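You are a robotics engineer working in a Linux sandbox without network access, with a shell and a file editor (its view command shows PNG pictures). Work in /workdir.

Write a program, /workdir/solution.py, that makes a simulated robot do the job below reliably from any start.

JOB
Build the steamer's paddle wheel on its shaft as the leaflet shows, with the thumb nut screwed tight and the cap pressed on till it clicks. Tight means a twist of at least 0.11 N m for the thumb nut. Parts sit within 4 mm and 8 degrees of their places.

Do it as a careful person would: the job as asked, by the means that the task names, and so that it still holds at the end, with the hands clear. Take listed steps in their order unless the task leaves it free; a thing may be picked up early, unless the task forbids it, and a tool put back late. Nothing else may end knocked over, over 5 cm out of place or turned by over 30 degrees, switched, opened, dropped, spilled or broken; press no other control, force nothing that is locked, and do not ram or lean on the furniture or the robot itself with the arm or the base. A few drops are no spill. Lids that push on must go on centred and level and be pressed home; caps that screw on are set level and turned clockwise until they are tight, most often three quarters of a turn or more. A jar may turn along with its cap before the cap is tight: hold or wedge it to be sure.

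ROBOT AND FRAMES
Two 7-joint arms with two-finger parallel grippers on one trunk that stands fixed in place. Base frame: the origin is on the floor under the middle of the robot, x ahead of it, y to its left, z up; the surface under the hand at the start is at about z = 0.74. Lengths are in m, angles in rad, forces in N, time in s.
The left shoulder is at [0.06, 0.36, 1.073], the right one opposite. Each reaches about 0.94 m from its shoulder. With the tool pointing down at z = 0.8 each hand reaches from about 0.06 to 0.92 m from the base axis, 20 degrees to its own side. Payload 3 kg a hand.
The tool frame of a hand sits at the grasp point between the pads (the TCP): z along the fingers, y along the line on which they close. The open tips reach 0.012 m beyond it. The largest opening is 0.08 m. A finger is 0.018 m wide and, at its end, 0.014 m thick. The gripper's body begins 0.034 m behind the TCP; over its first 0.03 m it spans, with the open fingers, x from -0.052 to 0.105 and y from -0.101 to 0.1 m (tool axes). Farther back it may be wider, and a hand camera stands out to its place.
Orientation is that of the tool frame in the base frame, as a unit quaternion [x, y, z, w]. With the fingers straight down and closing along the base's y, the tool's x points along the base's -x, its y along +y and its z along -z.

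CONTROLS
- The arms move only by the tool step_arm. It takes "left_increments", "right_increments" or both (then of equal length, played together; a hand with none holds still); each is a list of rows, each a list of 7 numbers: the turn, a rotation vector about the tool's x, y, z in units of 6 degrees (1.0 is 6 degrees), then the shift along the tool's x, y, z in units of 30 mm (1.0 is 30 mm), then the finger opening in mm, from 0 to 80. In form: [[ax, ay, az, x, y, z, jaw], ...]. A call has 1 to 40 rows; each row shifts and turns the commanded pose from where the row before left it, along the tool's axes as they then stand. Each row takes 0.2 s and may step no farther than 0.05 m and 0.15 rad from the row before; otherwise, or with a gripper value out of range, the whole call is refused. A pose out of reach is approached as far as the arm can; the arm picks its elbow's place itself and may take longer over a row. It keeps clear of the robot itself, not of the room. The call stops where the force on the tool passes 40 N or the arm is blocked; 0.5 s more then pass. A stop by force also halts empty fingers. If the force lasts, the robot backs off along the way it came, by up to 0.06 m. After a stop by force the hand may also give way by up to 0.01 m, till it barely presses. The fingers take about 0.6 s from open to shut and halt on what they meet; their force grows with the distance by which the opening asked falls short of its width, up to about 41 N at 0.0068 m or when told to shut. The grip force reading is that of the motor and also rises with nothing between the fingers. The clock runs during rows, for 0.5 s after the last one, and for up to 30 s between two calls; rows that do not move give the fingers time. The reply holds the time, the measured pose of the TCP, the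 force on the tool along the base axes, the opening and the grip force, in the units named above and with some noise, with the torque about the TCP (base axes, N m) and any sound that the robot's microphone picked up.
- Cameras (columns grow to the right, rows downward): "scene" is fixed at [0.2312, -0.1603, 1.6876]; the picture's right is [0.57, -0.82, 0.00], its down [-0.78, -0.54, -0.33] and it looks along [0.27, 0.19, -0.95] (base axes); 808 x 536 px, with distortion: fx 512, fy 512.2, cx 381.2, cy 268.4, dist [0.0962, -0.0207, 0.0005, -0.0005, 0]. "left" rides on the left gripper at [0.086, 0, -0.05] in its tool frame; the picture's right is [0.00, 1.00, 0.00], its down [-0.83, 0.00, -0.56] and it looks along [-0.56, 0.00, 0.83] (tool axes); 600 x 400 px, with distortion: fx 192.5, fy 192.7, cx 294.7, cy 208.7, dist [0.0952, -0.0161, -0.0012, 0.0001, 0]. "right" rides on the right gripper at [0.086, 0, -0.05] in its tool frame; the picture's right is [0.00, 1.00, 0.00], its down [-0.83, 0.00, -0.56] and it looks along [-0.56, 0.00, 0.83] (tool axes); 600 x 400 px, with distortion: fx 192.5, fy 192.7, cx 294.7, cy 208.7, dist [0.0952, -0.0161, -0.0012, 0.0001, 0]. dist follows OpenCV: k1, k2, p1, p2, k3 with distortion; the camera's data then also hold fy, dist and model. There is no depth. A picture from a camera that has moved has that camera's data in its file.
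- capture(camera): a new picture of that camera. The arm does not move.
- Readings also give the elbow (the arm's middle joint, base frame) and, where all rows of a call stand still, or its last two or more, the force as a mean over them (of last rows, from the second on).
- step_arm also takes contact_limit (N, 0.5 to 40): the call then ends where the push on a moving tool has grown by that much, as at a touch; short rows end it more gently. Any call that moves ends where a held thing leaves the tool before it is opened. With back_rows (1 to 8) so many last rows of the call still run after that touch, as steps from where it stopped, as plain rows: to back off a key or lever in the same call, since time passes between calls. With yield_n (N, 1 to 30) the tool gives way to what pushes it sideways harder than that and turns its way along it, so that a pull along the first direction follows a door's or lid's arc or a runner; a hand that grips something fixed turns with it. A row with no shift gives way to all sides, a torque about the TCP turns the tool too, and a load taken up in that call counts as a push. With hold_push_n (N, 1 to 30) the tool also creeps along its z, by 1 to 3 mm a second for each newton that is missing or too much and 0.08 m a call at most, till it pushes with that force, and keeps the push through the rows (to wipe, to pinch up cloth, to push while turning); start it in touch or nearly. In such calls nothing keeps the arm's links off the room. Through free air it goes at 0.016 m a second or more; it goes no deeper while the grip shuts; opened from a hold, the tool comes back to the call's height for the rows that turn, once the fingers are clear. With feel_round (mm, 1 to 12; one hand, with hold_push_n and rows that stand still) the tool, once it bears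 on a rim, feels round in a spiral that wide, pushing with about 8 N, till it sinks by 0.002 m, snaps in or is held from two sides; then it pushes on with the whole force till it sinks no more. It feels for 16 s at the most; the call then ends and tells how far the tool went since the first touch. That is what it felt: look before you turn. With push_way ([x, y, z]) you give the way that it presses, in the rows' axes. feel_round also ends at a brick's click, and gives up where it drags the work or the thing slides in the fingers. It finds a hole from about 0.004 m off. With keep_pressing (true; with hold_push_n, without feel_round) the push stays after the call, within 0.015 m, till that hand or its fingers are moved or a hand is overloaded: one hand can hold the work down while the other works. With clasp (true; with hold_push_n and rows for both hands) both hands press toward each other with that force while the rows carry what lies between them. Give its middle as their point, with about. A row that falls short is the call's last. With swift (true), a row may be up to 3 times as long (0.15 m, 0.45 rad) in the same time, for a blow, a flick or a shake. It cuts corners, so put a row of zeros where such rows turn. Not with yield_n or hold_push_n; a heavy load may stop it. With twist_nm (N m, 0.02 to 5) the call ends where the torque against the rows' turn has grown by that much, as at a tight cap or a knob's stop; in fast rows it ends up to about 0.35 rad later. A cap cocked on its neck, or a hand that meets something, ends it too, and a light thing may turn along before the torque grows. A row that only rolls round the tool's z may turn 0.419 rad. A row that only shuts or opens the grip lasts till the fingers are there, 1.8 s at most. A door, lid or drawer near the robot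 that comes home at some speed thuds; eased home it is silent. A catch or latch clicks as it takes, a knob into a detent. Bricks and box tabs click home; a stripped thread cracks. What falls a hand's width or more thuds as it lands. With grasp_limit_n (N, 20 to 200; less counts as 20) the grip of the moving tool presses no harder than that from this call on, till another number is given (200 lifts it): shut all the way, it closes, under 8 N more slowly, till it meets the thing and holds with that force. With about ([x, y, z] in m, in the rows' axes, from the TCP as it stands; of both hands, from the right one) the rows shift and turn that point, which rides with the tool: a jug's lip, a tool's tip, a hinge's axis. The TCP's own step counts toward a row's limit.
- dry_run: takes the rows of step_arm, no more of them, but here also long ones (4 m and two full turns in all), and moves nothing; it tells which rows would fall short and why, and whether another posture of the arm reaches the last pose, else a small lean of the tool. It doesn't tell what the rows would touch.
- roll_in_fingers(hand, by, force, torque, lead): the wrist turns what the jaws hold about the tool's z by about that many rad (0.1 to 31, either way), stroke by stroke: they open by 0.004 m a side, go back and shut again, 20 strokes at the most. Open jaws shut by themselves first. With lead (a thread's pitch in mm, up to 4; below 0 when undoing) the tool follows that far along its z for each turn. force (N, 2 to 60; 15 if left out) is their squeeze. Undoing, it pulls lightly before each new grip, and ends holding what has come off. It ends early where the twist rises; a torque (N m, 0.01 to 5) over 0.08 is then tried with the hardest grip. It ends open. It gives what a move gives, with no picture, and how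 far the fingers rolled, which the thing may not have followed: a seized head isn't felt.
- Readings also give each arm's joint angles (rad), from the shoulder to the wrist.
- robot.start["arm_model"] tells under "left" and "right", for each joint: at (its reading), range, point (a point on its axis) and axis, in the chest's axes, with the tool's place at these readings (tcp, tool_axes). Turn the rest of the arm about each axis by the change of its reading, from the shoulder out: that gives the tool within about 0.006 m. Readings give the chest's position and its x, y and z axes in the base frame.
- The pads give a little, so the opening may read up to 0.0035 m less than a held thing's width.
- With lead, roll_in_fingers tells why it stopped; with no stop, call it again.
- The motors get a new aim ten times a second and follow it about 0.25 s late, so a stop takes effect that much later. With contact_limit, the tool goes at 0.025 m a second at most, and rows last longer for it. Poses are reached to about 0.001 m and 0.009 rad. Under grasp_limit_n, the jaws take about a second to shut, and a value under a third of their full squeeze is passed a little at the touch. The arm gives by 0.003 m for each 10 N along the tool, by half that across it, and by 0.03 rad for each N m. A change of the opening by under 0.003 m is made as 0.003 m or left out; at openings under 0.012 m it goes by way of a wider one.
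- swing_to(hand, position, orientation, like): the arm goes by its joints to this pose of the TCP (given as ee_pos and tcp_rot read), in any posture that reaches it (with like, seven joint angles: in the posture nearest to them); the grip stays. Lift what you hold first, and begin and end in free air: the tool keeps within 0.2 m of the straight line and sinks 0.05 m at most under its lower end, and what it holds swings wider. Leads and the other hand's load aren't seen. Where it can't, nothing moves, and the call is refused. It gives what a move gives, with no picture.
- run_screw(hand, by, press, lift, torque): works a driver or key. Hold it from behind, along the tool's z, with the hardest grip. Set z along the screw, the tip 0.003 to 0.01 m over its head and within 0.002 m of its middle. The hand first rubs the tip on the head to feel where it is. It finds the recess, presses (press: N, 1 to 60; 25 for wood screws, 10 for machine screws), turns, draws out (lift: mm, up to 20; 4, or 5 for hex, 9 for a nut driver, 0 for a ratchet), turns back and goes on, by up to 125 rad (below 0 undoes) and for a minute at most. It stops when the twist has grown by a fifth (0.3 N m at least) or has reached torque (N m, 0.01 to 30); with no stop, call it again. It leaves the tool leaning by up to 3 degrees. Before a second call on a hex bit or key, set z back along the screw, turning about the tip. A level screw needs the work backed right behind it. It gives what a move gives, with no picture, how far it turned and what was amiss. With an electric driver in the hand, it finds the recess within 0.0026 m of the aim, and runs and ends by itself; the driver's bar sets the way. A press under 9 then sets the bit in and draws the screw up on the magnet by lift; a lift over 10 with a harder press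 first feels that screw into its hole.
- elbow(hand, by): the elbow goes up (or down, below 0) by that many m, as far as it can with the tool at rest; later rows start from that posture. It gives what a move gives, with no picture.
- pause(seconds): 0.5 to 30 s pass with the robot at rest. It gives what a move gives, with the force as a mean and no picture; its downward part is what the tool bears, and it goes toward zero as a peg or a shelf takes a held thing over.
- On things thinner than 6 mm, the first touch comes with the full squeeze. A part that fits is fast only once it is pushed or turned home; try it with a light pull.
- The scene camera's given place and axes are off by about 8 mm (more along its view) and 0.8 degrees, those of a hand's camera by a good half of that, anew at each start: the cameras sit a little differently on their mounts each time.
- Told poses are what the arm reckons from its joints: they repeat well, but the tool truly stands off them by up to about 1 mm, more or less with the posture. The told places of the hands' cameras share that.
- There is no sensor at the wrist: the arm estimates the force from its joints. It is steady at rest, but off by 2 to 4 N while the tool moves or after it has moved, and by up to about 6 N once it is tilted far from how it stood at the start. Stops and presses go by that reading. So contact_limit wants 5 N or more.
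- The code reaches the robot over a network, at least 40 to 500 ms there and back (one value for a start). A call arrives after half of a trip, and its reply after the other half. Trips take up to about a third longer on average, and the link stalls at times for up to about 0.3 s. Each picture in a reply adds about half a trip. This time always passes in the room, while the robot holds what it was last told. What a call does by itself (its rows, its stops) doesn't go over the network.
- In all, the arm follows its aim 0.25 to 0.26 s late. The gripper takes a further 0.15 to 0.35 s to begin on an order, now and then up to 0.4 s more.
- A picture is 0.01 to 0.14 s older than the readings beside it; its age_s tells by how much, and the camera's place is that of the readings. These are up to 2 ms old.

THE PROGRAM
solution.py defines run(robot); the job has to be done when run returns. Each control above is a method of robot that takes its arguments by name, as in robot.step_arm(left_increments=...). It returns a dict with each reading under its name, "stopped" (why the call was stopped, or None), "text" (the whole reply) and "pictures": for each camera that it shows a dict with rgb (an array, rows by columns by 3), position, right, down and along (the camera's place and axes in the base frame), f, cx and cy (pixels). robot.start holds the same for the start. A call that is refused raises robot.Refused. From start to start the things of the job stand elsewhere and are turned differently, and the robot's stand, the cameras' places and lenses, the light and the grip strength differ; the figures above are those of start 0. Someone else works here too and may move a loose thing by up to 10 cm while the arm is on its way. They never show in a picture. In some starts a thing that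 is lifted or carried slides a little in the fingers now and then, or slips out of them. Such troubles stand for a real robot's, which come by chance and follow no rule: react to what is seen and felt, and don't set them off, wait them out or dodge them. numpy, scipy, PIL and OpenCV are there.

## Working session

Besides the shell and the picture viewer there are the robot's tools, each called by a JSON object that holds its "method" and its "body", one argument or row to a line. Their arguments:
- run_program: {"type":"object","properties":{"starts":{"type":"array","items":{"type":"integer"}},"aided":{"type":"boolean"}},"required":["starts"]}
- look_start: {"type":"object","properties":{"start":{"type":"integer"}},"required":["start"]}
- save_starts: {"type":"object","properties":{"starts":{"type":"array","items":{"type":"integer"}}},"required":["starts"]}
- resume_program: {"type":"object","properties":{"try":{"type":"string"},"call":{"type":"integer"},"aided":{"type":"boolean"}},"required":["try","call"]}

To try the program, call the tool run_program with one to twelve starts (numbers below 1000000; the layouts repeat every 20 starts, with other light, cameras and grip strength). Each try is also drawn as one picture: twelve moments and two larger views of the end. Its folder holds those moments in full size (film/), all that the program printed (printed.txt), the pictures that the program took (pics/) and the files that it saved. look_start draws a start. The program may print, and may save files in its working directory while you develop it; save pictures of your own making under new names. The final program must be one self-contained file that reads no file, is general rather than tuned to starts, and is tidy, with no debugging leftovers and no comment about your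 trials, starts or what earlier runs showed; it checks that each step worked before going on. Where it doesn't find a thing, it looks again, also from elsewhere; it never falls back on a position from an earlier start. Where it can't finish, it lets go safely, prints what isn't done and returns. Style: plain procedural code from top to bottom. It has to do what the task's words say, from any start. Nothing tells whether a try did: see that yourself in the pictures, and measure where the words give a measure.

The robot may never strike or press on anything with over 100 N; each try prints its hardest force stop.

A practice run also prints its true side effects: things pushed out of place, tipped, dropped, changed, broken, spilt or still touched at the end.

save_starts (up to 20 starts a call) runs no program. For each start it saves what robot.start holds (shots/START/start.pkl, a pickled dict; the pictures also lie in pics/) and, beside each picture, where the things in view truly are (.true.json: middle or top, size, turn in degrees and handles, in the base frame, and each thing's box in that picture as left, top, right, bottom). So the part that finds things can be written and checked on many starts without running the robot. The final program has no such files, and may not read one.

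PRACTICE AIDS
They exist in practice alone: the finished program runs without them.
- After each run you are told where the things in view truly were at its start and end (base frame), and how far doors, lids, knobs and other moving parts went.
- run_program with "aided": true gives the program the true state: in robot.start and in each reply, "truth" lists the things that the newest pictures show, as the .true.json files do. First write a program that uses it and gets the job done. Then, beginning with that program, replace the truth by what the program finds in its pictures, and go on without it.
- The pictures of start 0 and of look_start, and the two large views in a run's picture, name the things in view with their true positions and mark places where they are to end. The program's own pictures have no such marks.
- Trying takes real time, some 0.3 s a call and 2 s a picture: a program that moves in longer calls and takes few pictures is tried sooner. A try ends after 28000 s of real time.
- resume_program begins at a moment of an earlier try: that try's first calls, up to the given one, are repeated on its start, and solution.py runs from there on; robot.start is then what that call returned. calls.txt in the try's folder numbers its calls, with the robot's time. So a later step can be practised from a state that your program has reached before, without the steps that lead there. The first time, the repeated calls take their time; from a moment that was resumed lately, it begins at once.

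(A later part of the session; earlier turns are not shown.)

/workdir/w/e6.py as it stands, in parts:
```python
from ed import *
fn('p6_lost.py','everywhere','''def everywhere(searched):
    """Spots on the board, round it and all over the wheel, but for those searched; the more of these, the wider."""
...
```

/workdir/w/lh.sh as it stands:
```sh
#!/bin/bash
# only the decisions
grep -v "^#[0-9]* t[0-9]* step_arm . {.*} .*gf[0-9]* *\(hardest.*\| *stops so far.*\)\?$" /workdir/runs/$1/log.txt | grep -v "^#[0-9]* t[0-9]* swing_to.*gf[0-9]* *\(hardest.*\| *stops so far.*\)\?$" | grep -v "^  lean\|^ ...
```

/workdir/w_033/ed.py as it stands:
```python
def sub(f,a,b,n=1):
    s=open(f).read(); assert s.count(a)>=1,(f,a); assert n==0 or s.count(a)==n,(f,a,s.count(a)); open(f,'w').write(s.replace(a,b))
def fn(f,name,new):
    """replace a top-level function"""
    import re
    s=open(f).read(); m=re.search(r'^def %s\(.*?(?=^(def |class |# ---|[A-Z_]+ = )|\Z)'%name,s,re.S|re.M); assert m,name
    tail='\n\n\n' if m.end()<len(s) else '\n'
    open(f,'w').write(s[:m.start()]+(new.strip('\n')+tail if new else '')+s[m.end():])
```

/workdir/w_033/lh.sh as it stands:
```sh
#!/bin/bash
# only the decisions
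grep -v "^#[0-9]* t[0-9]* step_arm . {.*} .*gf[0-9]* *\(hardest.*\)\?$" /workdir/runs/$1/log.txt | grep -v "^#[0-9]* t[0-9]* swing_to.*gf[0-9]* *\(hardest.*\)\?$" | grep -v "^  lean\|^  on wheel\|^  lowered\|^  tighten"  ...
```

{"method": "run_program", "body": {
  "starts": [707,700,701,702,703,705,708,712,714,715,717,719],
  "aided": true
}}

```text
start 707: the program ran to its end; ended at 1552 s after 680 calls; force stops 1, the hardest at 40 N; side effects: none; picture: runs/038_start707/film.png
truly, at the start (base frame, m): wheel shaft stand middle [0.462, 0.002, 0.827], turned 10.0 degrees; wheel rim middle [0.503, 0.247, 0.758], turned -90.0 degrees; wheel rim middle [0.647, 0.239, 0.758], turned -80.0 degrees; spacer sleeve middle [0.571, 0.068, 0.773], turned 3.0 degrees; paddle board middle [0.49, -0.171, 0.787], turned -90.0 degrees; paddle board middle [0.55, -0.171, 0.787], turned -90.0 degrees; paddle board middle [0.61, -0.171, 0.787], turned -90.0 degrees; paddle board middle [0.67, -0.171, 0.787], turned -90.0 degrees; paddle board middle [0.49, -0.243, 0.787], turned -90.0 degrees; paddle board middle [0.55, -0.243, 0.787], turned -90.0 degrees; paddle board middle [0.61, -0.243, 0.787], turned -90.0 degrees; paddle board middle [0.67, -0.243, 0.787], turned -90.0 degrees; belt pulley middle [0.557, 0.012, 0.755], turned -179.0 degrees; thrust collar middle [0.625, -0.09, 0.754], turned -134.0 degrees; thumb nut middle [0.507, -0.095, 0.756], turned 161.0 degrees; shaft cap middle [0.475, 0.153, 0.757], turned -29.0 degrees
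truly, at the end (base frame, m): wheel shaft stand middle [0.465, 0.002, 0.827], turned -94.0 degrees; wheel rim middle [0.465, 0.002, 0.784], turned 176.0 degrees; wheel rim middle [0.465, 0.003, 0.85], turned -94.0 degrees; spacer sleeve middle [0.464, 0.002, 0.817], turned -144.0 degrees; paddle board middle [0.513, -0.001, 0.811], turned 176.0 degrees; paddle board middle [0.468, 0.05, 0.811], turned 86.0 degrees; paddle board middle [0.496, -0.034, 0.811], turned -49.0 degrees; paddle board middle [0.429, -0.029, 0.811], turned -139.0 degrees; paddle board middle [0.434, 0.039, 0.811], turned 131.0 degrees; paddle board middle [0.417, 0.006, 0.811], turned 176.0 degrees; paddle board middle [0.462, -0.045, 0.811], turned -94.0 degrees; paddle board middle [0.501, 0.034, 0.811], turned 41.0 degrees; belt pulley middle [0.465, 0.002, 0.865], turned 176.0 degrees; thrust collar middle [0.465, 0.002, 0.876], turned -138.0 degrees; thumb nut middle [0.465, 0.002, 0.889], turned 162.0 degrees; shaft cap middle [0.465, 0.002, 0.905], turned 177.0 degrees
#82 DROP paddle 0.43
#84 Setback: the paddle has left the fingers.
#288 DROP paddle 0.10
#290 Setback: the paddle has left the fingers.
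#577 DROP nut -0.17
#580 Setback: the nut has left the fingers.
left 0 ['#680 t1552 step_arm r {} p[464.9   2.2 978.7] F[-0.6  0.1 -1.2] Tz-0.14 gap27.8 gf0  stops so far: 1, the hardest at 40 N', 'The paddle wheel is built.']

start 700: the program ran to its end; ended at 1202 s after 548 calls; force stops 0; side effects: none; picture: runs/038_start700/film.png
truly, at the start (base frame, m): wheel shaft stand middle [0.503, 0.006, 0.827], turned -45.0 degrees; wheel rim middle [0.465, 0.251, 0.758], turned -93.0 degrees; wheel rim middle [0.608, 0.236, 0.758], turned -83.0 degrees; spacer sleeve middle [0.514, 0.104, 0.773], turned 153.0 degrees; paddle board middle [0.432, -0.166, 0.787], turned -93.0 degrees; paddle board middle [0.492, -0.169, 0.787], turned -93.0 degrees; paddle board middle [0.552, -0.172, 0.787], turned -93.0 degrees; paddle board middle [0.612, -0.175, 0.787], turned -93.0 degrees; paddle board middle [0.429, -0.238, 0.787], turned -93.0 degrees; paddle board middle [0.489, -0.241, 0.787], turned -93.0 degrees; paddle board middle [0.549, -0.244, 0.787], turned -93.0 degrees; paddle board middle [0.609, -0.247, 0.787], turned -93.0 degrees; belt pulley middle [0.652, 0.052, 0.755], turned 120.0 degrees; thrust collar middle [0.398, 0.072, 0.754], turned -35.0 degrees; thumb nut middle [0.614, -0.131, 0.756], turned -5.0 degrees; shaft cap middle [0.582, 0.128, 0.757], turned -81.0 degrees
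truly, at the end (base frame, m): wheel shaft stand middle [0.519, 0.008, 0.827], turned -144.0 degrees; wheel rim middle [0.519, 0.008, 0.784], turned 126.0 degrees; wheel rim middle [0.519, 0.008, 0.85], turned -144.0 degrees; spacer sleeve middle [0.519, 0.009, 0.817], turned 70.0 degrees; paddle board middle [0.526, 0.055, 0.811], turned 81.0 degrees; paddle board middle [0.491, 0.047, 0.811], turned 126.0 degrees; paddle board middle [0.566, 0.001, 0.811], turned 171.0 degrees; paddle board middle [0.512, -0.04, 0.811], turned -99.0 degrees; paddle board middle [0.471, 0.015, 0.811], turned 171.0 degrees; paddle board middle [0.547, -0.031, 0.811], turned -54.0 degrees; paddle board middle [0.48, -0.02, 0.811], turned -144.0 degrees; paddle board middle [0.558, 0.037, 0.811], turned -144.0 degrees; belt pulley middle [0.519, 0.008, 0.865], turned 126.0 degrees; thrust collar middle [0.519, 0.008, 0.876], turned -89.0 degrees; thumb nut middle [0.519, 0.008, 0.889], turned -13.0 degrees; shaft cap middle [0.519, 0.008, 0.905], turned 150.0 degrees
#82 DROP paddle 0.38
#84 Setback: the paddle has left the fingers.
#307 Setback: row 1 steps farther than a row can; nothing moved.
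#341 Setback: the paddle is not in the fingers.
left 0 ['== saved 15 at call 546 t1201', 'The paddle wheel is built.']

start 701: the program ran to its end; ended at 5392 s after 2150 calls; force stops 0; side effects: none; picture: runs/038_start701/film.png
truly, at the start (base frame, m): wheel shaft stand middle [0.634, 0.162, 0.827], turned 9.0 degrees; wheel rim middle [0.472, 0.377, 0.758], turned -89.0 degrees; wheel rim middle [0.64, 0.369, 0.758], turned 79.0 degrees; spacer sleeve middle [0.472, 0.252, 0.773], turned -21.0 degrees; paddle board middle [0.509, -0.06, 0.787], turned -89.0 degrees; paddle board middle [0.569, -0.059, 0.787], turned -89.0 degrees; paddle board middle [0.629, -0.059, 0.787], turned -89.0 degrees; paddle board middle [0.689, -0.058, 0.787], turned -89.0 degrees; paddle board middle [0.51, -0.132, 0.787], turned -89.0 degrees; paddle board middle [0.57, -0.131, 0.787], turned -89.0 degrees; paddle board middle [0.63, -0.131, 0.787], turned -89.0 degrees; paddle board middle [0.69, -0.13, 0.787], turned -89.0 degrees; belt pulley middle [0.487, 0.092, 0.755], turned 146.0 degrees; thrust collar middle [0.642, 0.246, 0.754], turned 14.0 degrees; thumb nut middle [0.464, 0.157, 0.756], turned -10.0 degrees; shaft cap middle [0.524, 0.16, 0.757], turned -133.0 degrees
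truly, at the end (base frame, m): wheel shaft stand middle [0.635, 0.162, 0.827], turned -143.0 degrees; wheel rim middle [0.635, 0.162, 0.85], turned -142.0 degrees; wheel rim middle [0.635, 0.162, 0.784], turned -142.0 degrees; spacer sleeve middle [0.635, 0.162, 0.817], turned 176.0 degrees; paddle board middle [0.664, 0.124, 0.811], turned -52.0 degrees; paddle board middle [0.597, 0.132, 0.811], turned 38.0 degrees; paddle board middle [0.588, 0.168, 0.811], turned 173.0 degrees; paddle board middle [0.606, 0.2, 0.811], turned 128.0 degrees; paddle board middle [0.629, 0.114, 0.811], turned -97.0 degrees; paddle board middle [0.682, 0.156, 0.811], turned -7.0 degrees; paddle board middle [0.673, 0.191, 0.811], turned 38.0 degrees; paddle board middle [0.641, 0.209, 0.811], turned 83.0 degrees; belt pulley middle [0.635, 0.162, 0.865], turned 38.0 degrees; thrust collar middle [0.635, 0.162, 0.876], turned 82.0 degrees; thumb nut middle [0.635, 0.162, 0.889], turned 28.0 degrees; shaft cap middle [0.573, 0.401, 0.757], turned 108.0 degrees
#60 DROP sleeve 0.24
#62 Setback: the sleeve has left the fingers.
#197 DROP paddle 0.14
#199 Setback: the paddle has left the fingers.
#280 DROP paddle 0.40
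#282 Setback: the paddle has left the fingers.
#666 DROP cap 0.12
#668 Setback: the cap has left the fingers.
left 1 ['  TRUTH #2148 paddle at [588. 168. 811.] off [-0.8  1.  -3.9] tilt 180', 'Not fitted: cap.']

start 702: the program ran to its end; ended at 888 s after 441 calls; force stops 0; side effects: none; picture: runs/038_start702/film.png
truly, at the start (base frame, m): wheel shaft stand middle [0.455, -0.045, 0.827], turned -118.0 degrees; wheel rim middle [0.379, 0.13, 0.758], turned 30.0 degrees; wheel rim middle [0.569, 0.177, 0.758], turned -86.0 degrees; spacer sleeve middle [0.379, -0.166, 0.773], turned -144.0 degrees; paddle board middle [0.37, -0.214, 0.787], turned -96.0 degrees; paddle board middle [0.43, -0.22, 0.787], turned -96.0 degrees; paddle board middle [0.49, -0.227, 0.787], turned -96.0 degrees; paddle board middle [0.549, -0.233, 0.787], turned -96.0 degrees; paddle board middle [0.363, -0.286, 0.787], turned -96.0 degrees; paddle board middle [0.422, -0.292, 0.787], turned -96.0 degrees; paddle board middle [0.482, -0.298, 0.787], turned -96.0 degrees; paddle board middle [0.542, -0.305, 0.787], turned -96.0 degrees; belt pulley middle [0.345, -0.105, 0.755], turned -10.0 degrees; thrust collar middle [0.547, -0.144, 0.754], turned -123.0 degrees; thumb nut middle [0.608, -0.043, 0.756], turned -174.0 degrees; shaft cap middle [0.426, -0.165, 0.757], turned 136.0 degrees
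truly, at the end (base frame, m): wheel shaft stand middle [0.456, -0.045, 0.827], turned 152.0 degrees; wheel rim middle [0.456, -0.045, 0.784], turned -28.0 degrees; wheel rim middle [0.569, 0.177, 0.758], turned -86.0 degrees; spacer sleeve middle [0.456, -0.045, 0.817], turned 136.0 degrees; paddle board middle [0.442, 0.001, 0.811], turned 107.0 degrees; paddle board middle [0.414, -0.022, 0.811], turned 152.0 degrees; paddle board middle [0.41, -0.059, 0.811], turned -163.0 degrees; paddle board middle [0.433, -0.087, 0.811], turned -119.0 degrees; paddle board middle [0.399, -0.249, 0.759], turned -2.0 degrees; paddle board middle [0.498, -0.067, 0.811], turned -28.0 degrees; paddle board middle [0.47, -0.091, 0.811], turned -73.0 degrees; paddle board middle [0.502, -0.031, 0.811], turned 17.0 degrees; belt pulley middle [0.345, -0.105, 0.755], turned -10.0 degrees; thrust collar middle [0.547, -0.144, 0.754], turned -123.0 degrees; thumb nut middle [0.608, -0.043, 0.756], turned -174.0 degrees; shaft cap middle [0.426, -0.165, 0.757], turned 136.0 degrees
#134 Setback: the paddle does not go on.
#290 DROP paddle -0.18
#293 Setback: the paddle has left the fingers.
lution.py", line 1826, in regroup
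    track_down(thing, views)
    ~~~~~~~~~~^^^^^^^^^^^^^^
  File "solution.py", line 1145, in track_down
    searched += [guess] * (np.linalg.norm(part["middle"] - guess) < 0.02 or part["match"] < 0.5)
                ~~~~~~~~^~~~~~~~~~~~~~~~~~~~~~~~~~~~~~~~~~~~~~~~~~~~~~~~~~~~~~~~~~~~~~~~~~~~~~~~
TypeError: can't multiply sequence by non-int of type 'numpy.bool'

left 6 ["#440 t888 step_arm r {'contact_limit': 12} p[ 291.9 -243.9  895.2] F[0.9 0.  2.5] Tz0.17 gap79.7 gf0 ", '  hunted paddle [ 284.4 -249.2  790. ] [ 252.6 -221.7  768.2] 78.6 [41.8 57.1] truth off [146.4 -27.3  -9.2] tilt 90']

start 703: the program ran to its end; ended at 691 s after 335 calls; force stops 0; side effects: none; picture: runs/038_start703/film.png
truly, at the start (base frame, m): wheel shaft stand middle [0.569, -0.021, 0.827], turned 83.0 degrees; wheel rim middle [0.547, 0.192, 0.758], turned -90.0 degrees; wheel rim middle [0.701, 0.197, 0.758], turned -6.0 degrees; spacer sleeve middle [0.708, -0.092, 0.773], turned -114.0 degrees; paddle board middle [0.535, -0.226, 0.787], turned -90.0 degrees; paddle board middle [0.595, -0.226, 0.787], turned -90.0 degrees; paddle board middle [0.655, -0.226, 0.787], turned -90.0 degrees; paddle board middle [0.715, -0.226, 0.787], turned -90.0 degrees; paddle board middle [0.535, -0.298, 0.787], turned -90.0 degrees; paddle board middle [0.595, -0.298, 0.787], turned -90.0 degrees; paddle board middle [0.655, -0.298, 0.787], turned -90.0 degrees; paddle board middle [0.715, -0.298, 0.787], turned -90.0 degrees; belt pulley middle [0.739, 0.055, 0.755], turned -14.0 degrees; thrust collar middle [0.751, -0.071, 0.754], turned -29.0 degrees; thumb nut middle [0.652, -0.026, 0.756], turned -105.0 degrees; shaft cap middle [0.503, 0.073, 0.757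], turned 127.0 degrees
truly, at the end (base frame, m): wheel shaft stand middle [0.569, -0.02, 0.827], turned -7.0 degrees; wheel rim middle [0.569, -0.02, 0.784], turned 172.0 degrees; wheel rim middle [0.701, 0.197, 0.758], turned -6.0 degrees; spacer sleeve middle [0.57, -0.02, 0.817], turned 171.0 degrees; paddle board middle [0.66, -0.021, 0.769], turned -89.0 degrees; paddle board middle [0.576, 0.027, 0.811], turned 83.0 degrees; paddle board middle [0.522, -0.014, 0.811], turned 172.0 degrees; paddle board middle [0.612, -0.096, 0.751], turned -90.0 degrees; paddle board middle [0.54, 0.018, 0.811], turned 127.0 degrees; paddle board middle [0.598, -0.059, 0.811], turned -53.0 degrees; paddle board middle [0.563, -0.068, 0.811], turned -97.0 degrees; paddle board middle [0.531, -0.05, 0.811], turned -142.0 degrees; belt pulley middle [0.739, 0.055, 0.755], turned -14.0 degrees; thrust collar middle [0.751, -0.071, 0.754], turned -29.0 degrees; thumb nut middle [0.652, -0.026, 0.756], turned -105.0 degrees; shaft cap middle [0.503, 0.073, 0.757], turned 127.0 degrees
#104 DROP paddle 0.53
#106 Setback: the paddle has left the fingers.
#275 DROP paddle 0.95
#277 Setback: the paddle has left the fingers.
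lution.py", line 1826, in regroup
    track_down(thing, views)
    ~~~~~~~~~~^^^^^^^^^^^^^^
  File "solution.py", line 1145, in track_down
    searched += [guess] * (np.linalg.norm(part["middle"] - guess) < 0.02 or part["match"] < 0.5)
                ~~~~~~~~^~~~~~~~~~~~~~~~~~~~~~~~~~~~~~~~~~~~~~~~~~~~~~~~~~~~~~~~~~~~~~~~~~~~~~~~
TypeError: can't multiply sequence by non-int of type 'numpy.bool'

left 7 ["#334 t691 step_arm r {'contact_limit': 12} p[678.1  -0.6 836.7] F[-0.1 -0.3  0.6] Tz0.08 gap79.8 gf0 ", '  hunted nut [675.2 -18.6 759. ] [653.5 -32.1 763.5] 94.6 [13.9 46. ] truth off [-1.5  6.1 -7.5] tilt 0']

start 705: the program ran to its end; ended at 775 s after 377 calls; force stops 0; side effects: none; picture: runs/038_start705/film.png
truly, at the start (base frame, m): wheel shaft stand middle [0.612, 0.141, 0.827], turned 5.0 degrees; wheel rim middle [0.416, 0.377, 0.758], turned 138.0 degrees; wheel rim middle [0.625, 0.312, 0.758], turned 8.0 degrees; spacer sleeve middle [0.401, 0.169, 0.773], turned 71.0 degrees; paddle board middle [0.435, -0.026, 0.787], turned -90.0 degrees; paddle board middle [0.495, -0.026, 0.787], turned -90.0 degrees; paddle board middle [0.555, -0.026, 0.787], turned -90.0 degrees; paddle board middle [0.615, -0.026, 0.787], turned -90.0 degrees; paddle board middle [0.435, -0.098, 0.787], turned -90.0 degrees; paddle board middle [0.495, -0.098, 0.787], turned -90.0 degrees; paddle board middle [0.555, -0.098, 0.787], turned -90.0 degrees; paddle board middle [0.615, -0.098, 0.787], turned -90.0 degrees; belt pulley middle [0.395, 0.05, 0.755], turned 145.0 degrees; thrust collar middle [0.404, 0.211, 0.754], turned -118.0 degrees; thumb nut middle [0.662, -0.012, 0.756], turned -77.0 degrees; shaft cap middle [0.441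, 0.147, 0.757], turned -50.0 degrees
truly, at the end (base frame, m): wheel shaft stand middle [0.612, 0.142, 0.827], turned -131.0 degrees; wheel rim middle [0.416, 0.377, 0.758], turned 138.0 degrees; wheel rim middle [0.612, 0.142, 0.784], turned 141.0 degrees; spacer sleeve middle [0.612, 0.142, 0.817], turned -58.0 degrees; paddle board middle [0.629, 0.128, 0.798], turned 174.0 degrees; paddle board middle [0.617, 0.094, 0.811], turned -84.0 degrees; paddle board middle [0.659, 0.147, 0.811], turned 6.0 degrees; paddle board middle [0.642, 0.179, 0.811], turned 50.0 degrees; paddle board middle [0.582, 0.104, 0.811], turned -129.0 degrees; paddle board middle [0.564, 0.137, 0.811], turned -174.0 degrees; paddle board middle [0.574, 0.172, 0.811], turned 141.0 degrees; paddle board middle [0.607, 0.19, 0.811], turned 96.0 degrees; belt pulley middle [0.395, 0.05, 0.755], turned 145.0 degrees; thrust collar middle [0.404, 0.211, 0.754], turned -118.0 degrees; thumb nut middle [0.662, -0.012, 0.756], turned -77.0 degrees; shaft cap middle [0.441, 0.147, 0.757], turned -50.0 degrees
#36 Setback: the rim is not in the fingers.
#84 DROP rim 0.97
#86 Setback: the rim has left the fingers.
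#341 DROP paddle 0.81
#343 Setback: the paddle has left the fingers.
lution.py", line 1826, in regroup
    track_down(thing, views)
    ~~~~~~~~~~^^^^^^^^^^^^^^
  File "solution.py", line 1145, in track_down
    searched += [guess] * (np.linalg.norm(part["middle"] - guess) < 0.02 or part["match"] < 0.5)
                ~~~~~~~~^~~~~~~~~~~~~~~~~~~~~~~~~~~~~~~~~~~~~~~~~~~~~~~~~~~~~~~~~~~~~~~~~~~~~~~~
TypeError: can't multiply sequence by non-int of type 'numpy.bool'

left 6 ["#376 t774 step_arm r {'contact_limit': 12} p[352.1 -72.2 905.8] F[ 2.8 -1.4 -0.7] Tz0.05 gap79.6 gf0 ", '  hunted paddle [355.2 -81.1 800.4] [319.3 -75.1 808. ] 90.2 [24.1 47.1] truth off [262.7 179.1   3. ] tilt 0']

start 708: the program ran to its end; ended at 225 s after 113 calls; force stops 0; side effects: none; picture: runs/038_start708/film.png
truly, at the start (base frame, m): wheel shaft stand middle [0.524, 0.157, 0.827], turned -39.0 degrees; wheel rim middle [0.495, 0.398, 0.758], turned -154.0 degrees; wheel rim middle [0.684, 0.391, 0.758], turned -78.0 degrees; spacer sleeve middle [0.654, 0.099, 0.773], turned -179.0 degrees; paddle board middle [0.543, -0.024, 0.787], turned -88.0 degrees; paddle board middle [0.603, -0.022, 0.787], turned -88.0 degrees; paddle board middle [0.663, -0.02, 0.787], turned -88.0 degrees; paddle board middle [0.723, -0.017, 0.787], turned -88.0 degrees; paddle board middle [0.545, -0.096, 0.787], turned -88.0 degrees; paddle board middle [0.605, -0.094, 0.787], turned -88.0 degrees; paddle board middle [0.665, -0.092, 0.787], turned -88.0 degrees; paddle board middle [0.725, -0.089, 0.787], turned -88.0 degrees; belt pulley middle [0.752, 0.126, 0.755], turned 94.0 degrees; thrust collar middle [0.664, 0.215, 0.754], turned -172.0 degrees; thumb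 nut middle [0.502, 0.263, 0.756], turned 36.0 degrees; shaft cap middle [0.551, 0.028, 0.757], turned 8.0 degrees
truly, at the end (base frame, m): wheel shaft stand middle [0.524, 0.158, 0.827], turned -33.0 degrees; wheel rim middle [0.524, 0.158, 0.784], turned 148.0 degrees; wheel rim middle [0.684, 0.391, 0.758], turned -78.0 degrees; spacer sleeve middle [0.524, 0.158, 0.817], turned -177.0 degrees; paddle board middle [0.543, -0.024, 0.787], turned -88.0 degrees; paddle board middle [0.603, -0.022, 0.787], turned -88.0 degrees; paddle board middle [0.663, -0.02, 0.787], turned -88.0 degrees; paddle board middle [0.723, -0.017, 0.787], turned -88.0 degrees; paddle board middle [0.545, -0.096, 0.787], turned -88.0 degrees; paddle board middle [0.605, -0.094, 0.787], turned -88.0 degrees; paddle board middle [0.665, -0.092, 0.787], turned -88.0 degrees; paddle board middle [0.725, -0.089, 0.787], turned -88.0 degrees; belt pulley middle [0.752, 0.126, 0.755], turned 94.0 degrees; thrust collar middle [0.664, 0.215, 0.754], turned -172.0 degrees; thumb nut middle [0.502, 0.263, 0.756], turned 36.0 degrees; shaft cap middle [0.551, 0.028, 0.757], turned 8.0 degrees
#75 DROP sleeve 0.97
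#77 Setback: the sleeve has left the fingers.
lution.py", line 1826, in regroup
    track_down(thing, views)
    ~~~~~~~~~~^^^^^^^^^^^^^^
  File "solution.py", line 1145, in track_down
    searched += [guess] * (np.linalg.norm(part["middle"] - guess) < 0.02 or part["match"] < 0.5)
                ~~~~~~~~^~~~~~~~~~~~~~~~~~~~~~~~~~~~~~~~~~~~~~~~~~~~~~~~~~~~~~~~~~~~~~~~~~~~~~~~
TypeError: can't multiply sequence by non-int of type 'numpy.bool'

left 14 ["#112 t224 step_arm r {'contact_limit': 12} p[722.  -63.2 852.9] F[-1.4 -0.6  0.2] Tz0.27 gap80.1 gf0 ", '  hunted sleeve [719.2 -76.3 759. ] [738.6 -84.2 787.3] 98.2 [ 9.8 51.3] truth off [-214.6  242.2   29.7] tilt 0']

start 712: the program ran to its end; ended at 1314 s after 570 calls; force stops 0; side effects: none; picture: runs/038_start712/film.png
truly, at the start (base frame, m): wheel shaft stand middle [0.638, 0.055, 0.827], turned -90.0 degrees; wheel rim middle [0.432, 0.093, 0.758], turned -173.0 degrees; wheel rim middle [0.462, 0.27, 0.758], turned 163.0 degrees; spacer sleeve middle [0.655, -0.024, 0.773], turned -68.0 degrees; paddle board middle [0.435, -0.126, 0.787], turned -90.0 degrees; paddle board middle [0.495, -0.126, 0.787], turned -90.0 degrees; paddle board middle [0.555, -0.126, 0.787], turned -90.0 degrees; paddle board middle [0.615, -0.126, 0.787], turned -90.0 degrees; paddle board middle [0.435, -0.198, 0.787], turned -90.0 degrees; paddle board middle [0.495, -0.198, 0.787], turned -90.0 degrees; paddle board middle [0.555, -0.198, 0.787], turned -90.0 degrees; paddle board middle [0.615, -0.198, 0.787], turned -90.0 degrees; belt pulley middle [0.391, -0.024, 0.755], turned 18.0 degrees; thrust collar middle [0.4, -0.127, 0.754], turned 49.0 degrees; thumb nut middle [0.655, 0.141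, 0.756], turned -77.0 degrees; shaft cap middle [0.547, -0.037, 0.757], turned -142.0 degrees
truly, at the end (base frame, m): wheel shaft stand middle [0.637, 0.06, 0.827], turned 137.0 degrees; wheel rim middle [0.637, 0.06, 0.784], turned 49.0 degrees; wheel rim middle [0.637, 0.06, 0.85], turned 139.0 degrees; spacer sleeve middle [0.636, 0.06, 0.817], turned 130.0 degrees; paddle board middle [0.605, 0.023, 0.811], turned -131.0 degrees; paddle board middle [0.673, 0.028, 0.811], turned 139.0 degrees; paddle board middle [0.668, 0.096, 0.811], turned 49.0 degrees; paddle board middle [0.589, 0.056, 0.811], turned -176.0 degrees; paddle board middle [0.64, 0.012, 0.811], turned -86.0 degrees; paddle board middle [0.684, 0.063, 0.811], turned 4.0 degrees; paddle board middle [0.633, 0.107, 0.811], turned 94.0 degrees; paddle board middle [0.601, 0.091, 0.811], turned 139.0 degrees; belt pulley middle [0.637, 0.06, 0.865], turned 47.0 degrees; thrust collar middle [0.637, 0.06, 0.876], turned -35.0 degrees; thumb nut middle [0.637, 0.06, 0.889], turned -149.0 degrees; shaft cap middle [0.637, 0.06, 0.905], turned 12.0 degrees
#217 DROP paddle 0.51
#219 Setback: the paddle has left the fingers.
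#423 Setback: the collar is not where it was.
left 0 ["#560 t1296 step_arm l {'contact_limit': 8} p[490.9  91.4 892.6] F[ 0.1 -1.8  0. ] Tz0.28 gap40.0 gf0 ", 'The paddle wheel is built.']

start 714: the program ran to its end; ended at 1236 s after 569 calls; force stops 1, the hardest at 41 N; side effects: none; picture: runs/038_start714/film.png
truly, at the start (base frame, m): wheel shaft stand middle [0.579, 0.117, 0.827], turned 172.0 degrees; wheel rim middle [0.519, 0.29, 0.758], turned -93.0 degrees; wheel rim middle [0.663, 0.276, 0.758], turned -83.0 degrees; spacer sleeve middle [0.671, 0.074, 0.773], turned 78.0 degrees; paddle board middle [0.488, -0.127, 0.787], turned -93.0 degrees; paddle board middle [0.548, -0.13, 0.787], turned -93.0 degrees; paddle board middle [0.608, -0.132, 0.787], turned -93.0 degrees; paddle board middle [0.668, -0.135, 0.787], turned -93.0 degrees; paddle board middle [0.485, -0.199, 0.787], turned -93.0 degrees; paddle board middle [0.545, -0.202, 0.787], turned -93.0 degrees; paddle board middle [0.605, -0.204, 0.787], turned -93.0 degrees; paddle board middle [0.665, -0.207, 0.787], turned -93.0 degrees; belt pulley middle [0.456, 0.087, 0.755], turned -109.0 degrees; thrust collar middle [0.571, -0.016, 0.754], turned 98.0 degrees; thumb nut middle [0.477, 0.173, 0.756], turned 6.0 degrees; shaft cap middle [0.446, -0.144, 0.757], turned 18.0 degrees
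truly, at the end (base frame, m): wheel shaft stand middle [0.581, 0.109, 0.827], turned 25.0 degrees; wheel rim middle [0.581, 0.109, 0.85], turned -156.0 degrees; wheel rim middle [0.581, 0.109, 0.784], turned 114.0 degrees; spacer sleeve middle [0.581, 0.109, 0.817], turned -77.0 degrees; paddle board middle [0.6, 0.065, 0.811], turned -65.0 degrees; paddle board middle [0.564, 0.063, 0.811], turned -111.0 degrees; paddle board middle [0.624, 0.128, 0.811], turned 24.0 degrees; paddle board middle [0.536, 0.125, 0.811], turned 159.0 degrees; paddle board middle [0.626, 0.091, 0.811], turned 159.0 degrees; paddle board middle [0.537, 0.089, 0.811], turned -156.0 degrees; paddle board middle [0.598, 0.153, 0.811], turned 70.0 degrees; paddle board middle [0.561, 0.152, 0.811], turned 115.0 degrees; belt pulley middle [0.581, 0.109, 0.865], turned -155.0 degrees; thrust collar middle [0.581, 0.108, 0.876], turned -43.0 degrees; thumb nut middle [0.581, 0.109, 0.889], turned 1.0 degrees; shaft cap middle [0.581, 0.109, 0.905], turned 133.0 degrees
#226 DROP paddle 0.88
#228 Setback: the paddle has left the fingers.
#392 DROP pulley -0.21
#395 Setback: the pulley has left the fingers.
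#465 Setback: the stand is not where it was put.
left 0 ['#569 t1236 step_arm r {} p[ 369.9 -479.8 1050. ] F[0.2 1.  2.7] Tz-0.09 gap79.5 gf0  stops so far: 1, the hardest at 41 N', 'The paddle wheel is built.']

start 715: the program ran to its end; ended at 276 s after 140 calls; force stops 0; side effects: none; picture: runs/038_start715/film.png
truly, at the start (base frame, m): wheel shaft stand middle [0.602, 0.049, 0.827], turned 95.0 degrees; wheel rim middle [0.499, 0.307, 0.758], turned -91.0 degrees; wheel rim middle [0.667, 0.32, 0.758], turned -21.0 degrees; spacer sleeve middle [0.708, 0.114, 0.773], turned -9.0 degrees; paddle board middle [0.481, -0.111, 0.787], turned -91.0 degrees; paddle board middle [0.541, -0.112, 0.787], turned -91.0 degrees; paddle board middle [0.601, -0.113, 0.787], turned -91.0 degrees; paddle board middle [0.661, -0.114, 0.787], turned -91.0 degrees; paddle board middle [0.48, -0.183, 0.787], turned -91.0 degrees; paddle board middle [0.54, -0.184, 0.787], turned -91.0 degrees; paddle board middle [0.6, -0.185, 0.787], turned -91.0 degrees; paddle board middle [0.66, -0.186, 0.787], turned -91.0 degrees; belt pulley middle [0.448, 0.128, 0.755], turned 40.0 degrees; thrust collar middle [0.472, 0.061, 0.754], turned -171.0 degrees; thumb nut middle [0.506, 0.14, 0.756], turned 98.0 degrees; shaft cap middle [0.7, -0.132, 0.757], turned 44.0 degrees
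truly, at the end (base frame, m): wheel shaft stand middle [0.602, 0.049, 0.827], turned 95.0 degrees; wheel rim middle [0.602, 0.049, 0.784], turned -87.0 degrees; wheel rim middle [0.667, 0.32, 0.758], turned -21.0 degrees; spacer sleeve middle [0.602, 0.049, 0.817], turned 0.0 degrees; paddle board middle [0.481, -0.111, 0.787], turned -91.0 degrees; paddle board middle [0.541, -0.112, 0.787], turned -91.0 degrees; paddle board middle [0.601, -0.113, 0.787], turned -91.0 degrees; paddle board middle [0.629, -0.144, 0.759], turned -28.0 degrees; paddle board middle [0.48, -0.183, 0.787], turned -91.0 degrees; paddle board middle [0.54, -0.184, 0.787], turned -91.0 degrees; paddle board middle [0.6, -0.185, 0.787], turned -88.0 degrees; paddle board middle [0.638, 0.017, 0.811], turned -42.0 degrees; belt pulley middle [0.448, 0.128, 0.755], turned 40.0 degrees; thrust collar middle [0.472, 0.061, 0.754], turned -171.0 degrees; thumb nut middle [0.506, 0.14, 0.756], turned 98.0 degrees; shaft cap middle [0.7, -0.132, 0.757], turned 44.0 degrees
#103 DROP paddle -0.16
#106 Setback: the paddle has left the fingers.
lution.py", line 1826, in regroup
    track_down(thing, views)
    ~~~~~~~~~~^^^^^^^^^^^^^^
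  File "solution.py", line 1145, in track_down
    searched += [guess] * (np.linalg.norm(part["middle"] - guess) < 0.02 or part["match"] < 0.5)
                ~~~~~~~~^~~~~~~~~~~~~~~~~~~~~~~~~~~~~~~~~~~~~~~~~~~~~~~~~~~~~~~~~~~~~~~~~~~~~~~~
TypeError: can't multiply sequence by non-int of type 'numpy.bool'

left 12 ["#139 t276 step_arm r {'contact_limit': 12} p[ 390.8 -138.3  889.7] F[-0.7 -0.5  0.4] Tz0.20 gap80.0 gf0 ", '  hunted paddle [ 393.5 -147.4  784.9] [ 371.3 -134.   818.5] 88.4 [26.2 60.4] truth off [109.7  23.  -31.5] tilt 0']

start 717: the program ran to its end; ended at 1372 s after 619 calls; force stops 0; side effects: none; picture: runs/038_start717/film.png
truly, at the start (base frame, m): wheel shaft stand middle [0.528, -0.017, 0.827], turned 171.0 degrees; wheel rim middle [0.441, 0.242, 0.758], turned -90.0 degrees; wheel rim middle [0.585, 0.233, 0.758], turned -80.0 degrees; spacer sleeve middle [0.652, 0.129, 0.773], turned -18.0 degrees; paddle board middle [0.428, -0.176, 0.787], turned -90.0 degrees; paddle board middle [0.488, -0.176, 0.787], turned -90.0 degrees; paddle board middle [0.548, -0.177, 0.787], turned -90.0 degrees; paddle board middle [0.608, -0.177, 0.787], turned -90.0 degrees; paddle board middle [0.427, -0.248, 0.787], turned -90.0 degrees; paddle board middle [0.487, -0.248, 0.787], turned -90.0 degrees; paddle board middle [0.547, -0.249, 0.787], turned -90.0 degrees; paddle board middle [0.607, -0.249, 0.787], turned -90.0 degrees; belt pulley middle [0.429, -0.06, 0.755], turned 34.0 degrees; thrust collar middle [0.618, 0.06, 0.754], turned 172.0 degrees; thumb nut middle [0.645, -0.064, 0.756], turned 171.0 degrees; shaft cap middle [0.653, 0.019, 0.757], turned -100.0 degrees
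truly, at the end (base frame, m): wheel shaft stand middle [0.529, -0.016, 0.827], turned 71.0 degrees; wheel rim middle [0.529, -0.016, 0.85], turned -108.0 degrees; wheel rim middle [0.529, -0.016, 0.784], turned 162.0 degrees; spacer sleeve middle [0.529, -0.016, 0.817], turned -158.0 degrees; paddle board middle [0.574, -0.032, 0.811], turned -18.0 degrees; paddle board middle [0.544, 0.029, 0.811], turned 72.0 degrees; paddle board middle [0.572, 0.005, 0.811], turned 27.0 degrees; paddle board middle [0.484, -0.001, 0.811], turned 161.0 degrees; paddle board middle [0.507, 0.026, 0.811], turned 117.0 degrees; paddle board middle [0.55, -0.059, 0.811], turned -63.0 degrees; paddle board middle [0.486, -0.038, 0.811], turned -153.0 degrees; paddle board middle [0.514, -0.062, 0.811], turned -108.0 degrees; belt pulley middle [0.529, -0.016, 0.865], turned 72.0 degrees; thrust collar middle [0.529, -0.016, 0.876], turned 94.0 degrees; thumb nut middle [0.529, -0.016, 0.889], turned -102.0 degrees; shaft cap middle [0.529, -0.016, 0.905], turned -28.0 degrees
#126 DROP paddle 0.57
#128 Setback: the paddle has left the fingers.
#331 DROP paddle 0.48
#333 Setback: the paddle has left the fingers.
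#478 DROP pulley 0.07
#480 Setback: the pulley has left the fingers.
left 0 ['  TRUTH #617 paddle at [572.   5. 811.] off [-0.8  0.6 -2.4] tilt 180', 'The paddle wheel is built.']

start 719: the program ran to its end; ended at 2099 s after 774 calls; force stops 0; side effects: none; picture: runs/038_start719/film.png
truly, at the start (base frame, m): wheel shaft stand middle [0.619, 0.115, 0.827], turned -21.0 degrees; wheel rim middle [0.514, 0.347, 0.758], turned -91.0 degrees; wheel rim middle [0.658, 0.335, 0.758], turned -81.0 degrees; spacer sleeve middle [0.644, 0.23, 0.773], turned 148.0 degrees; paddle board middle [0.492, -0.071, 0.787], turned -91.0 degrees; paddle board middle [0.551, -0.072, 0.787], turned -91.0 degrees; paddle board middle [0.611, -0.074, 0.787], turned -91.0 degrees; paddle board middle [0.671, -0.075, 0.787], turned -91.0 degrees; paddle board middle [0.49, -0.143, 0.787], turned -91.0 degrees; paddle board middle [0.55, -0.144, 0.787], turned -91.0 degrees; paddle board middle [0.61, -0.146, 0.787], turned -91.0 degrees; paddle board middle [0.67, -0.147, 0.787], turned -91.0 degrees; belt pulley middle [0.494, 0.15, 0.755], turned -175.0 degrees; thrust collar middle [0.709, 0.182, 0.754], turned 63.0 degrees; thumb nut middle [0.573, 0.025, 0.756], turned 156.0 degrees; shaft cap middle [0.486, 0.036, 0.757], turned -125.0 degrees
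truly, at the end (base frame, m): wheel shaft stand middle [0.62, 0.116, 0.827], turned 143.0 degrees; wheel rim middle [0.62, 0.116, 0.85], turned -126.0 degrees; wheel rim middle [0.62, 0.116, 0.784], turned -36.0 degrees; spacer sleeve middle [0.619, 0.115, 0.817], turned -50.0 degrees; paddle board middle [0.592, 0.077, 0.811], turned -126.0 degrees; paddle board middle [0.581, 0.144, 0.811], turned 144.0 degrees; paddle board middle [0.613, 0.163, 0.811], turned 99.0 degrees; paddle board middle [0.573, 0.109, 0.811], turned 9.0 degrees; paddle board middle [0.659, 0.088, 0.811], turned -36.0 degrees; paddle board middle [0.667, 0.123, 0.811], turned 9.0 degrees; paddle board middle [0.648, 0.155, 0.811], turned 54.0 degrees; paddle board middle [0.627, 0.069, 0.811], turned -81.0 degrees; belt pulley middle [0.62, 0.116, 0.865], turned 53.0 degrees; thrust collar middle [0.62, 0.116, 0.876], turned -4.0 degrees; thumb nut middle [0.62, 0.116, 0.889], turned -76.0 degrees; shaft cap middle [0.62, 0.116, 0.905], turned -131.0 degrees
#82 DROP paddle -0.21
#85 Setback: the paddle has left the fingers.
#197 Setback: the paddle has left the fingers.
#434 DROP paddle -0.21
#437 Setback: the paddle has left the fingers.
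#531 DROP top rim 0.22
#533 Setback: the rim has left the fingers.
#582 Setback: the rim is not in the fingers.
left 0 ['  TRUTH #772 paddle at [581. 144. 811.] off [ 1.1  1.9 -0.7] tilt 180', 'The paddle wheel is built.']
```

```bash
cd /workdir/w; python3 - <<'E'
from ed import *
sub('p6_lost.py','''        searched += [guess] * (np.linalg.norm(part["middle"] - guess) < 0.02 or part["match"] < 0.5)
''','''        if np.linalg.norm(part["middle"] - guess) < 0.02 or part["match"] < 0.65:
            searched.append(guess)
''')
E
./lh.sh 038_start701 190 | grep -v "TRUTH.*paddle" | sed -n '/DROP cap/,$p' | head -24; echo ----700; grep -B8 -A3 "row 1 steps" ../runs/038_start700/log.txt | cut -c1-170; grep -B5 -A3 "is not in the fingers" ../runs/038_start700/log.txt | cut -c1-170; echo ---; for r in 707 714; do grep -m1 -B5 "stops so far" ../runs/038_start$r/log.txt | cut -c1-190; echo; done; grep -h "^  \['time" ../runs/038*/log.txt | head -1
```

```text
#666 DROP cap 0.12
Setback: the cap has left the fingers.
== saved sb668 at call 668 t1463
  TRUTH #672 cap at [541. 111. 757.] off [541.  111.  749.5] tilt 113
  lost ['cap']
  hunted cap [540.7 109.2 759. ] [539.9 111.9 758.7] 65.1 [103.7  76.4] truth off [ 1.1 -0.9 -1.7] tilt 113
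  move wheel left [ 17.4 -42.1   0. ] 0.0
  grasp cap left 16.3 True 16 [538.8 118.2 773.1 -10.5 -12.5 -79.6]
  set down cap -50.2 -43.9 -9.7
#727 t1619 step_arm l {'contact_limit': 5} p[574.  399.5 768.2] F[2.3 0.7 2.2] Tz0.04 gap15.0 gf29 stopped in row 17 (left hand): the force on the tool changed by as much as 
  TRUTH #735 cap at [572. 400. 757.] off [ 0.6  0.5 -4.9] tilt 180
  lost ['cap']
  hunted cap [572.2 401.7 759. ] [572.2 399.6 763.5] 0.2 [130.9  98. ] truth off [-0.2  0.4 -6.5] tilt 180
  grasp cap left 10.1 False 16 [572.2 399.6 771.    0.2  -0.  -40.1]
  set down cap 0.2 0.2 -13.4
#776 t1747 step_arm l {'contact_limit': 5} p[573.7 399.6 770. ] F[0.9 0.4 1.6] Tz-0.07 gap15.0 gf29 stopped in row 16 (left hand): the force on the tool changed by as much as 
  lost ['cap']
  hunted cap [572.2 404.7 759. ] [573.5 399.4 763.4] 0.2 [128.6  98.6] truth off [-0.5  0.6 -6.4] tilt 180
  grasp cap left 10.1 False 16 [573.5 399.4 770.9  -0.1   0.1 -40.9]
  set down cap 0.0 0.0 -13.4
#825 t1879 step_arm l {'contact_limit': 5} p[574.6 400.1 770. ] F[-0.1 -0.5  3.6] Tz-0.07 gap15.0 gf29 stopped in row 15 (left hand): the force on the tool changed by as much as 
  TRUTH #833 cap at [574. 401. 757.] off [-1.2  1.2 -3.3] tilt 180
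  lost ['cap']
  hunted cap [576.7 406.2 759. ] [574.5 400.2 763.4] 0.2 [135.2  98.4] truth off [-0.5  0.8 -6.4] tilt 180
----700
#283 t533 step_arm r {'contact_limit': 8} p[ 502.4   -7.8 1053.1] F[-1.   1.1 -1.9] Tz0.08 gap17.8 gf0 
#284 t534 step_arm r {'contact_limit': 8} p[ 499.     7.4 1044.6] F[-0.9 -0.7 -1.2] Tz0.08 gap17.8 gf0 
  move wheel left [0. 0. 0.] -90.0
#290 t544 step_arm r {'contact_limit': 12} p[ 369.2 -479.9 1050.1] F[ 1.6  2.1 -0.1] Tz0.04 gap4.8 gf30 
#292 t550 step_arm l {'contact_limit': 12} p[502.3   5.2 941.3] F[ 0.8  0.8 -0.5] Tz0.03 gap21.5 gf0 
  TRUTH #293 paddle held at [ 362. -480. 1025.] off [ 2.1 -0.2  1.2] tilt 161
#294 t554 step_arm l {'contact_limit': 8} p[502.7   5.1 896.6] F[ 0.9 -0.4 -0.1] Tz0.12 gap21.5 gf0 
#305 t570 step_arm l {'contact_limit': 12} p[ 370.5  419.9 1049.8] F[-0.1 -0.2 -0.5] Tz0.02 gap21.5 gf0 
Setback: row 1 steps farther than a row can; nothing moved.
== saved sb307 at call 307 t570
#309 t574 step_arm l {'contact_limit': 12} p[569.5 187.4 953.9] F[ 2.6 -2.8 -1.4] Tz-0.29 gap79.5 gf0 
#312 t577 step_arm l {'contact_limit': 12} p[478.5 108.2 944.6] F[ 0.2  0.9 -1.8] Tz0.00 gap79.5 gf0 
#333 t622 step_arm r {'contact_limit': 12} p[ 370.3 -480.2 1049.8] F[1.1 0.7 0.8] Tz0.13 gap17.8 gf0 
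#335 t632 step_arm l {'contact_limit': 12} p[ 526.1 -198.7  830.6] F[ 2.5 -1.2 -0.2] Tz0.13 gap16.6 gf0 
#337 t634 step_arm l {'contact_limit': 8} p[ 541.5 -192.1  802.8] F[ 0.  -0.7  0.4] Tz0.26 gap16.6 gf0 
#338 t636 step_arm l {'contact_limit': 8} p[ 548.9 -189.3  785.9] F[ 1.3 -0.5 -0.3] Tz0.16 gap16.6 gf0 
#339 t638 step_arm l {'contact_limit': 5} p[ 552.1 -188.6  780. ] F[ 2.2 -1.   0.9] Tz0.22 gap16.6 gf0 
Setback: the paddle is not in the fingers.
== saved sb341 at call 341 t639
#345 t647 step_arm l {'contact_limit': 12} p[ 370.   421.1 1050.2] F[ 0.8 -1.  -1.1] Tz-0.01 gap14.1 gf0 
#347 t652 step_arm r {'contact_limit': 12} p[ 553.1 -152.6  954.1] F[-0.3  0.7  0.2] Tz0.09 gap79.5 gf0 
---
  grasp paddle right 51.1 False 0 [ 526.5 -126.3  765.4    0.    -0.    90. ]
  drag [46.8 19.4] -11.4
#402 t799 step_arm r {'contact_limit': 12} p[ 526.5 -126.4  785.5] F[-0.9  1.  -2.7] Tz-0.09 gap0.0 gf27 
#403 t804 step_arm r {'contact_limit': 5} p[ 526.3 -126.5  766.2] F[ 0.2  2.  -0.2] Tz0.04 gap0.0 gf27 stopped in row 18 (right hand): the force on the tool changed by as much as
  pressed [-1.3, 1.3, 4.2]
#405 t808 step_arm r {'contact_limit': 18} p[ 565.8 -110.5  766.2] F[-0.8 -1.6 -1.3] Tz-0.08 gap9.9 gf0 stopped in row 16 (right hand): the force on the tool passed its limit at 4 stops so f

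  on wheel [-0.2 -0.4  0.2  0.7 -1.9  1.3] 79.2
== saved 12 at call 452 t834
  move wheel left [23.3 56.1  0. ] 0.0
#455 t851 step_arm l {'contact_limit': 12} p[601.9  63.5 942.4] F[ 0.3 -0.1 -1.4] Tz-0.08 gap21.9 gf0 
#457 t857 step_arm l {'contact_limit': 8} p[602.2  63.1 896.4] F[ 0.4  1.2 -0.6] Tz0.06 gap21.9 gf0 
#462 t864 step_arm l {} p[631.5 116.4 911.8] F[-0.7 -1.5 -2.1] Tz0.06 gap7.5 gf37 stopped in row 7 (left hand): the force on the tool passed its limit at 41  stops so far: 1, the hardest at 
```

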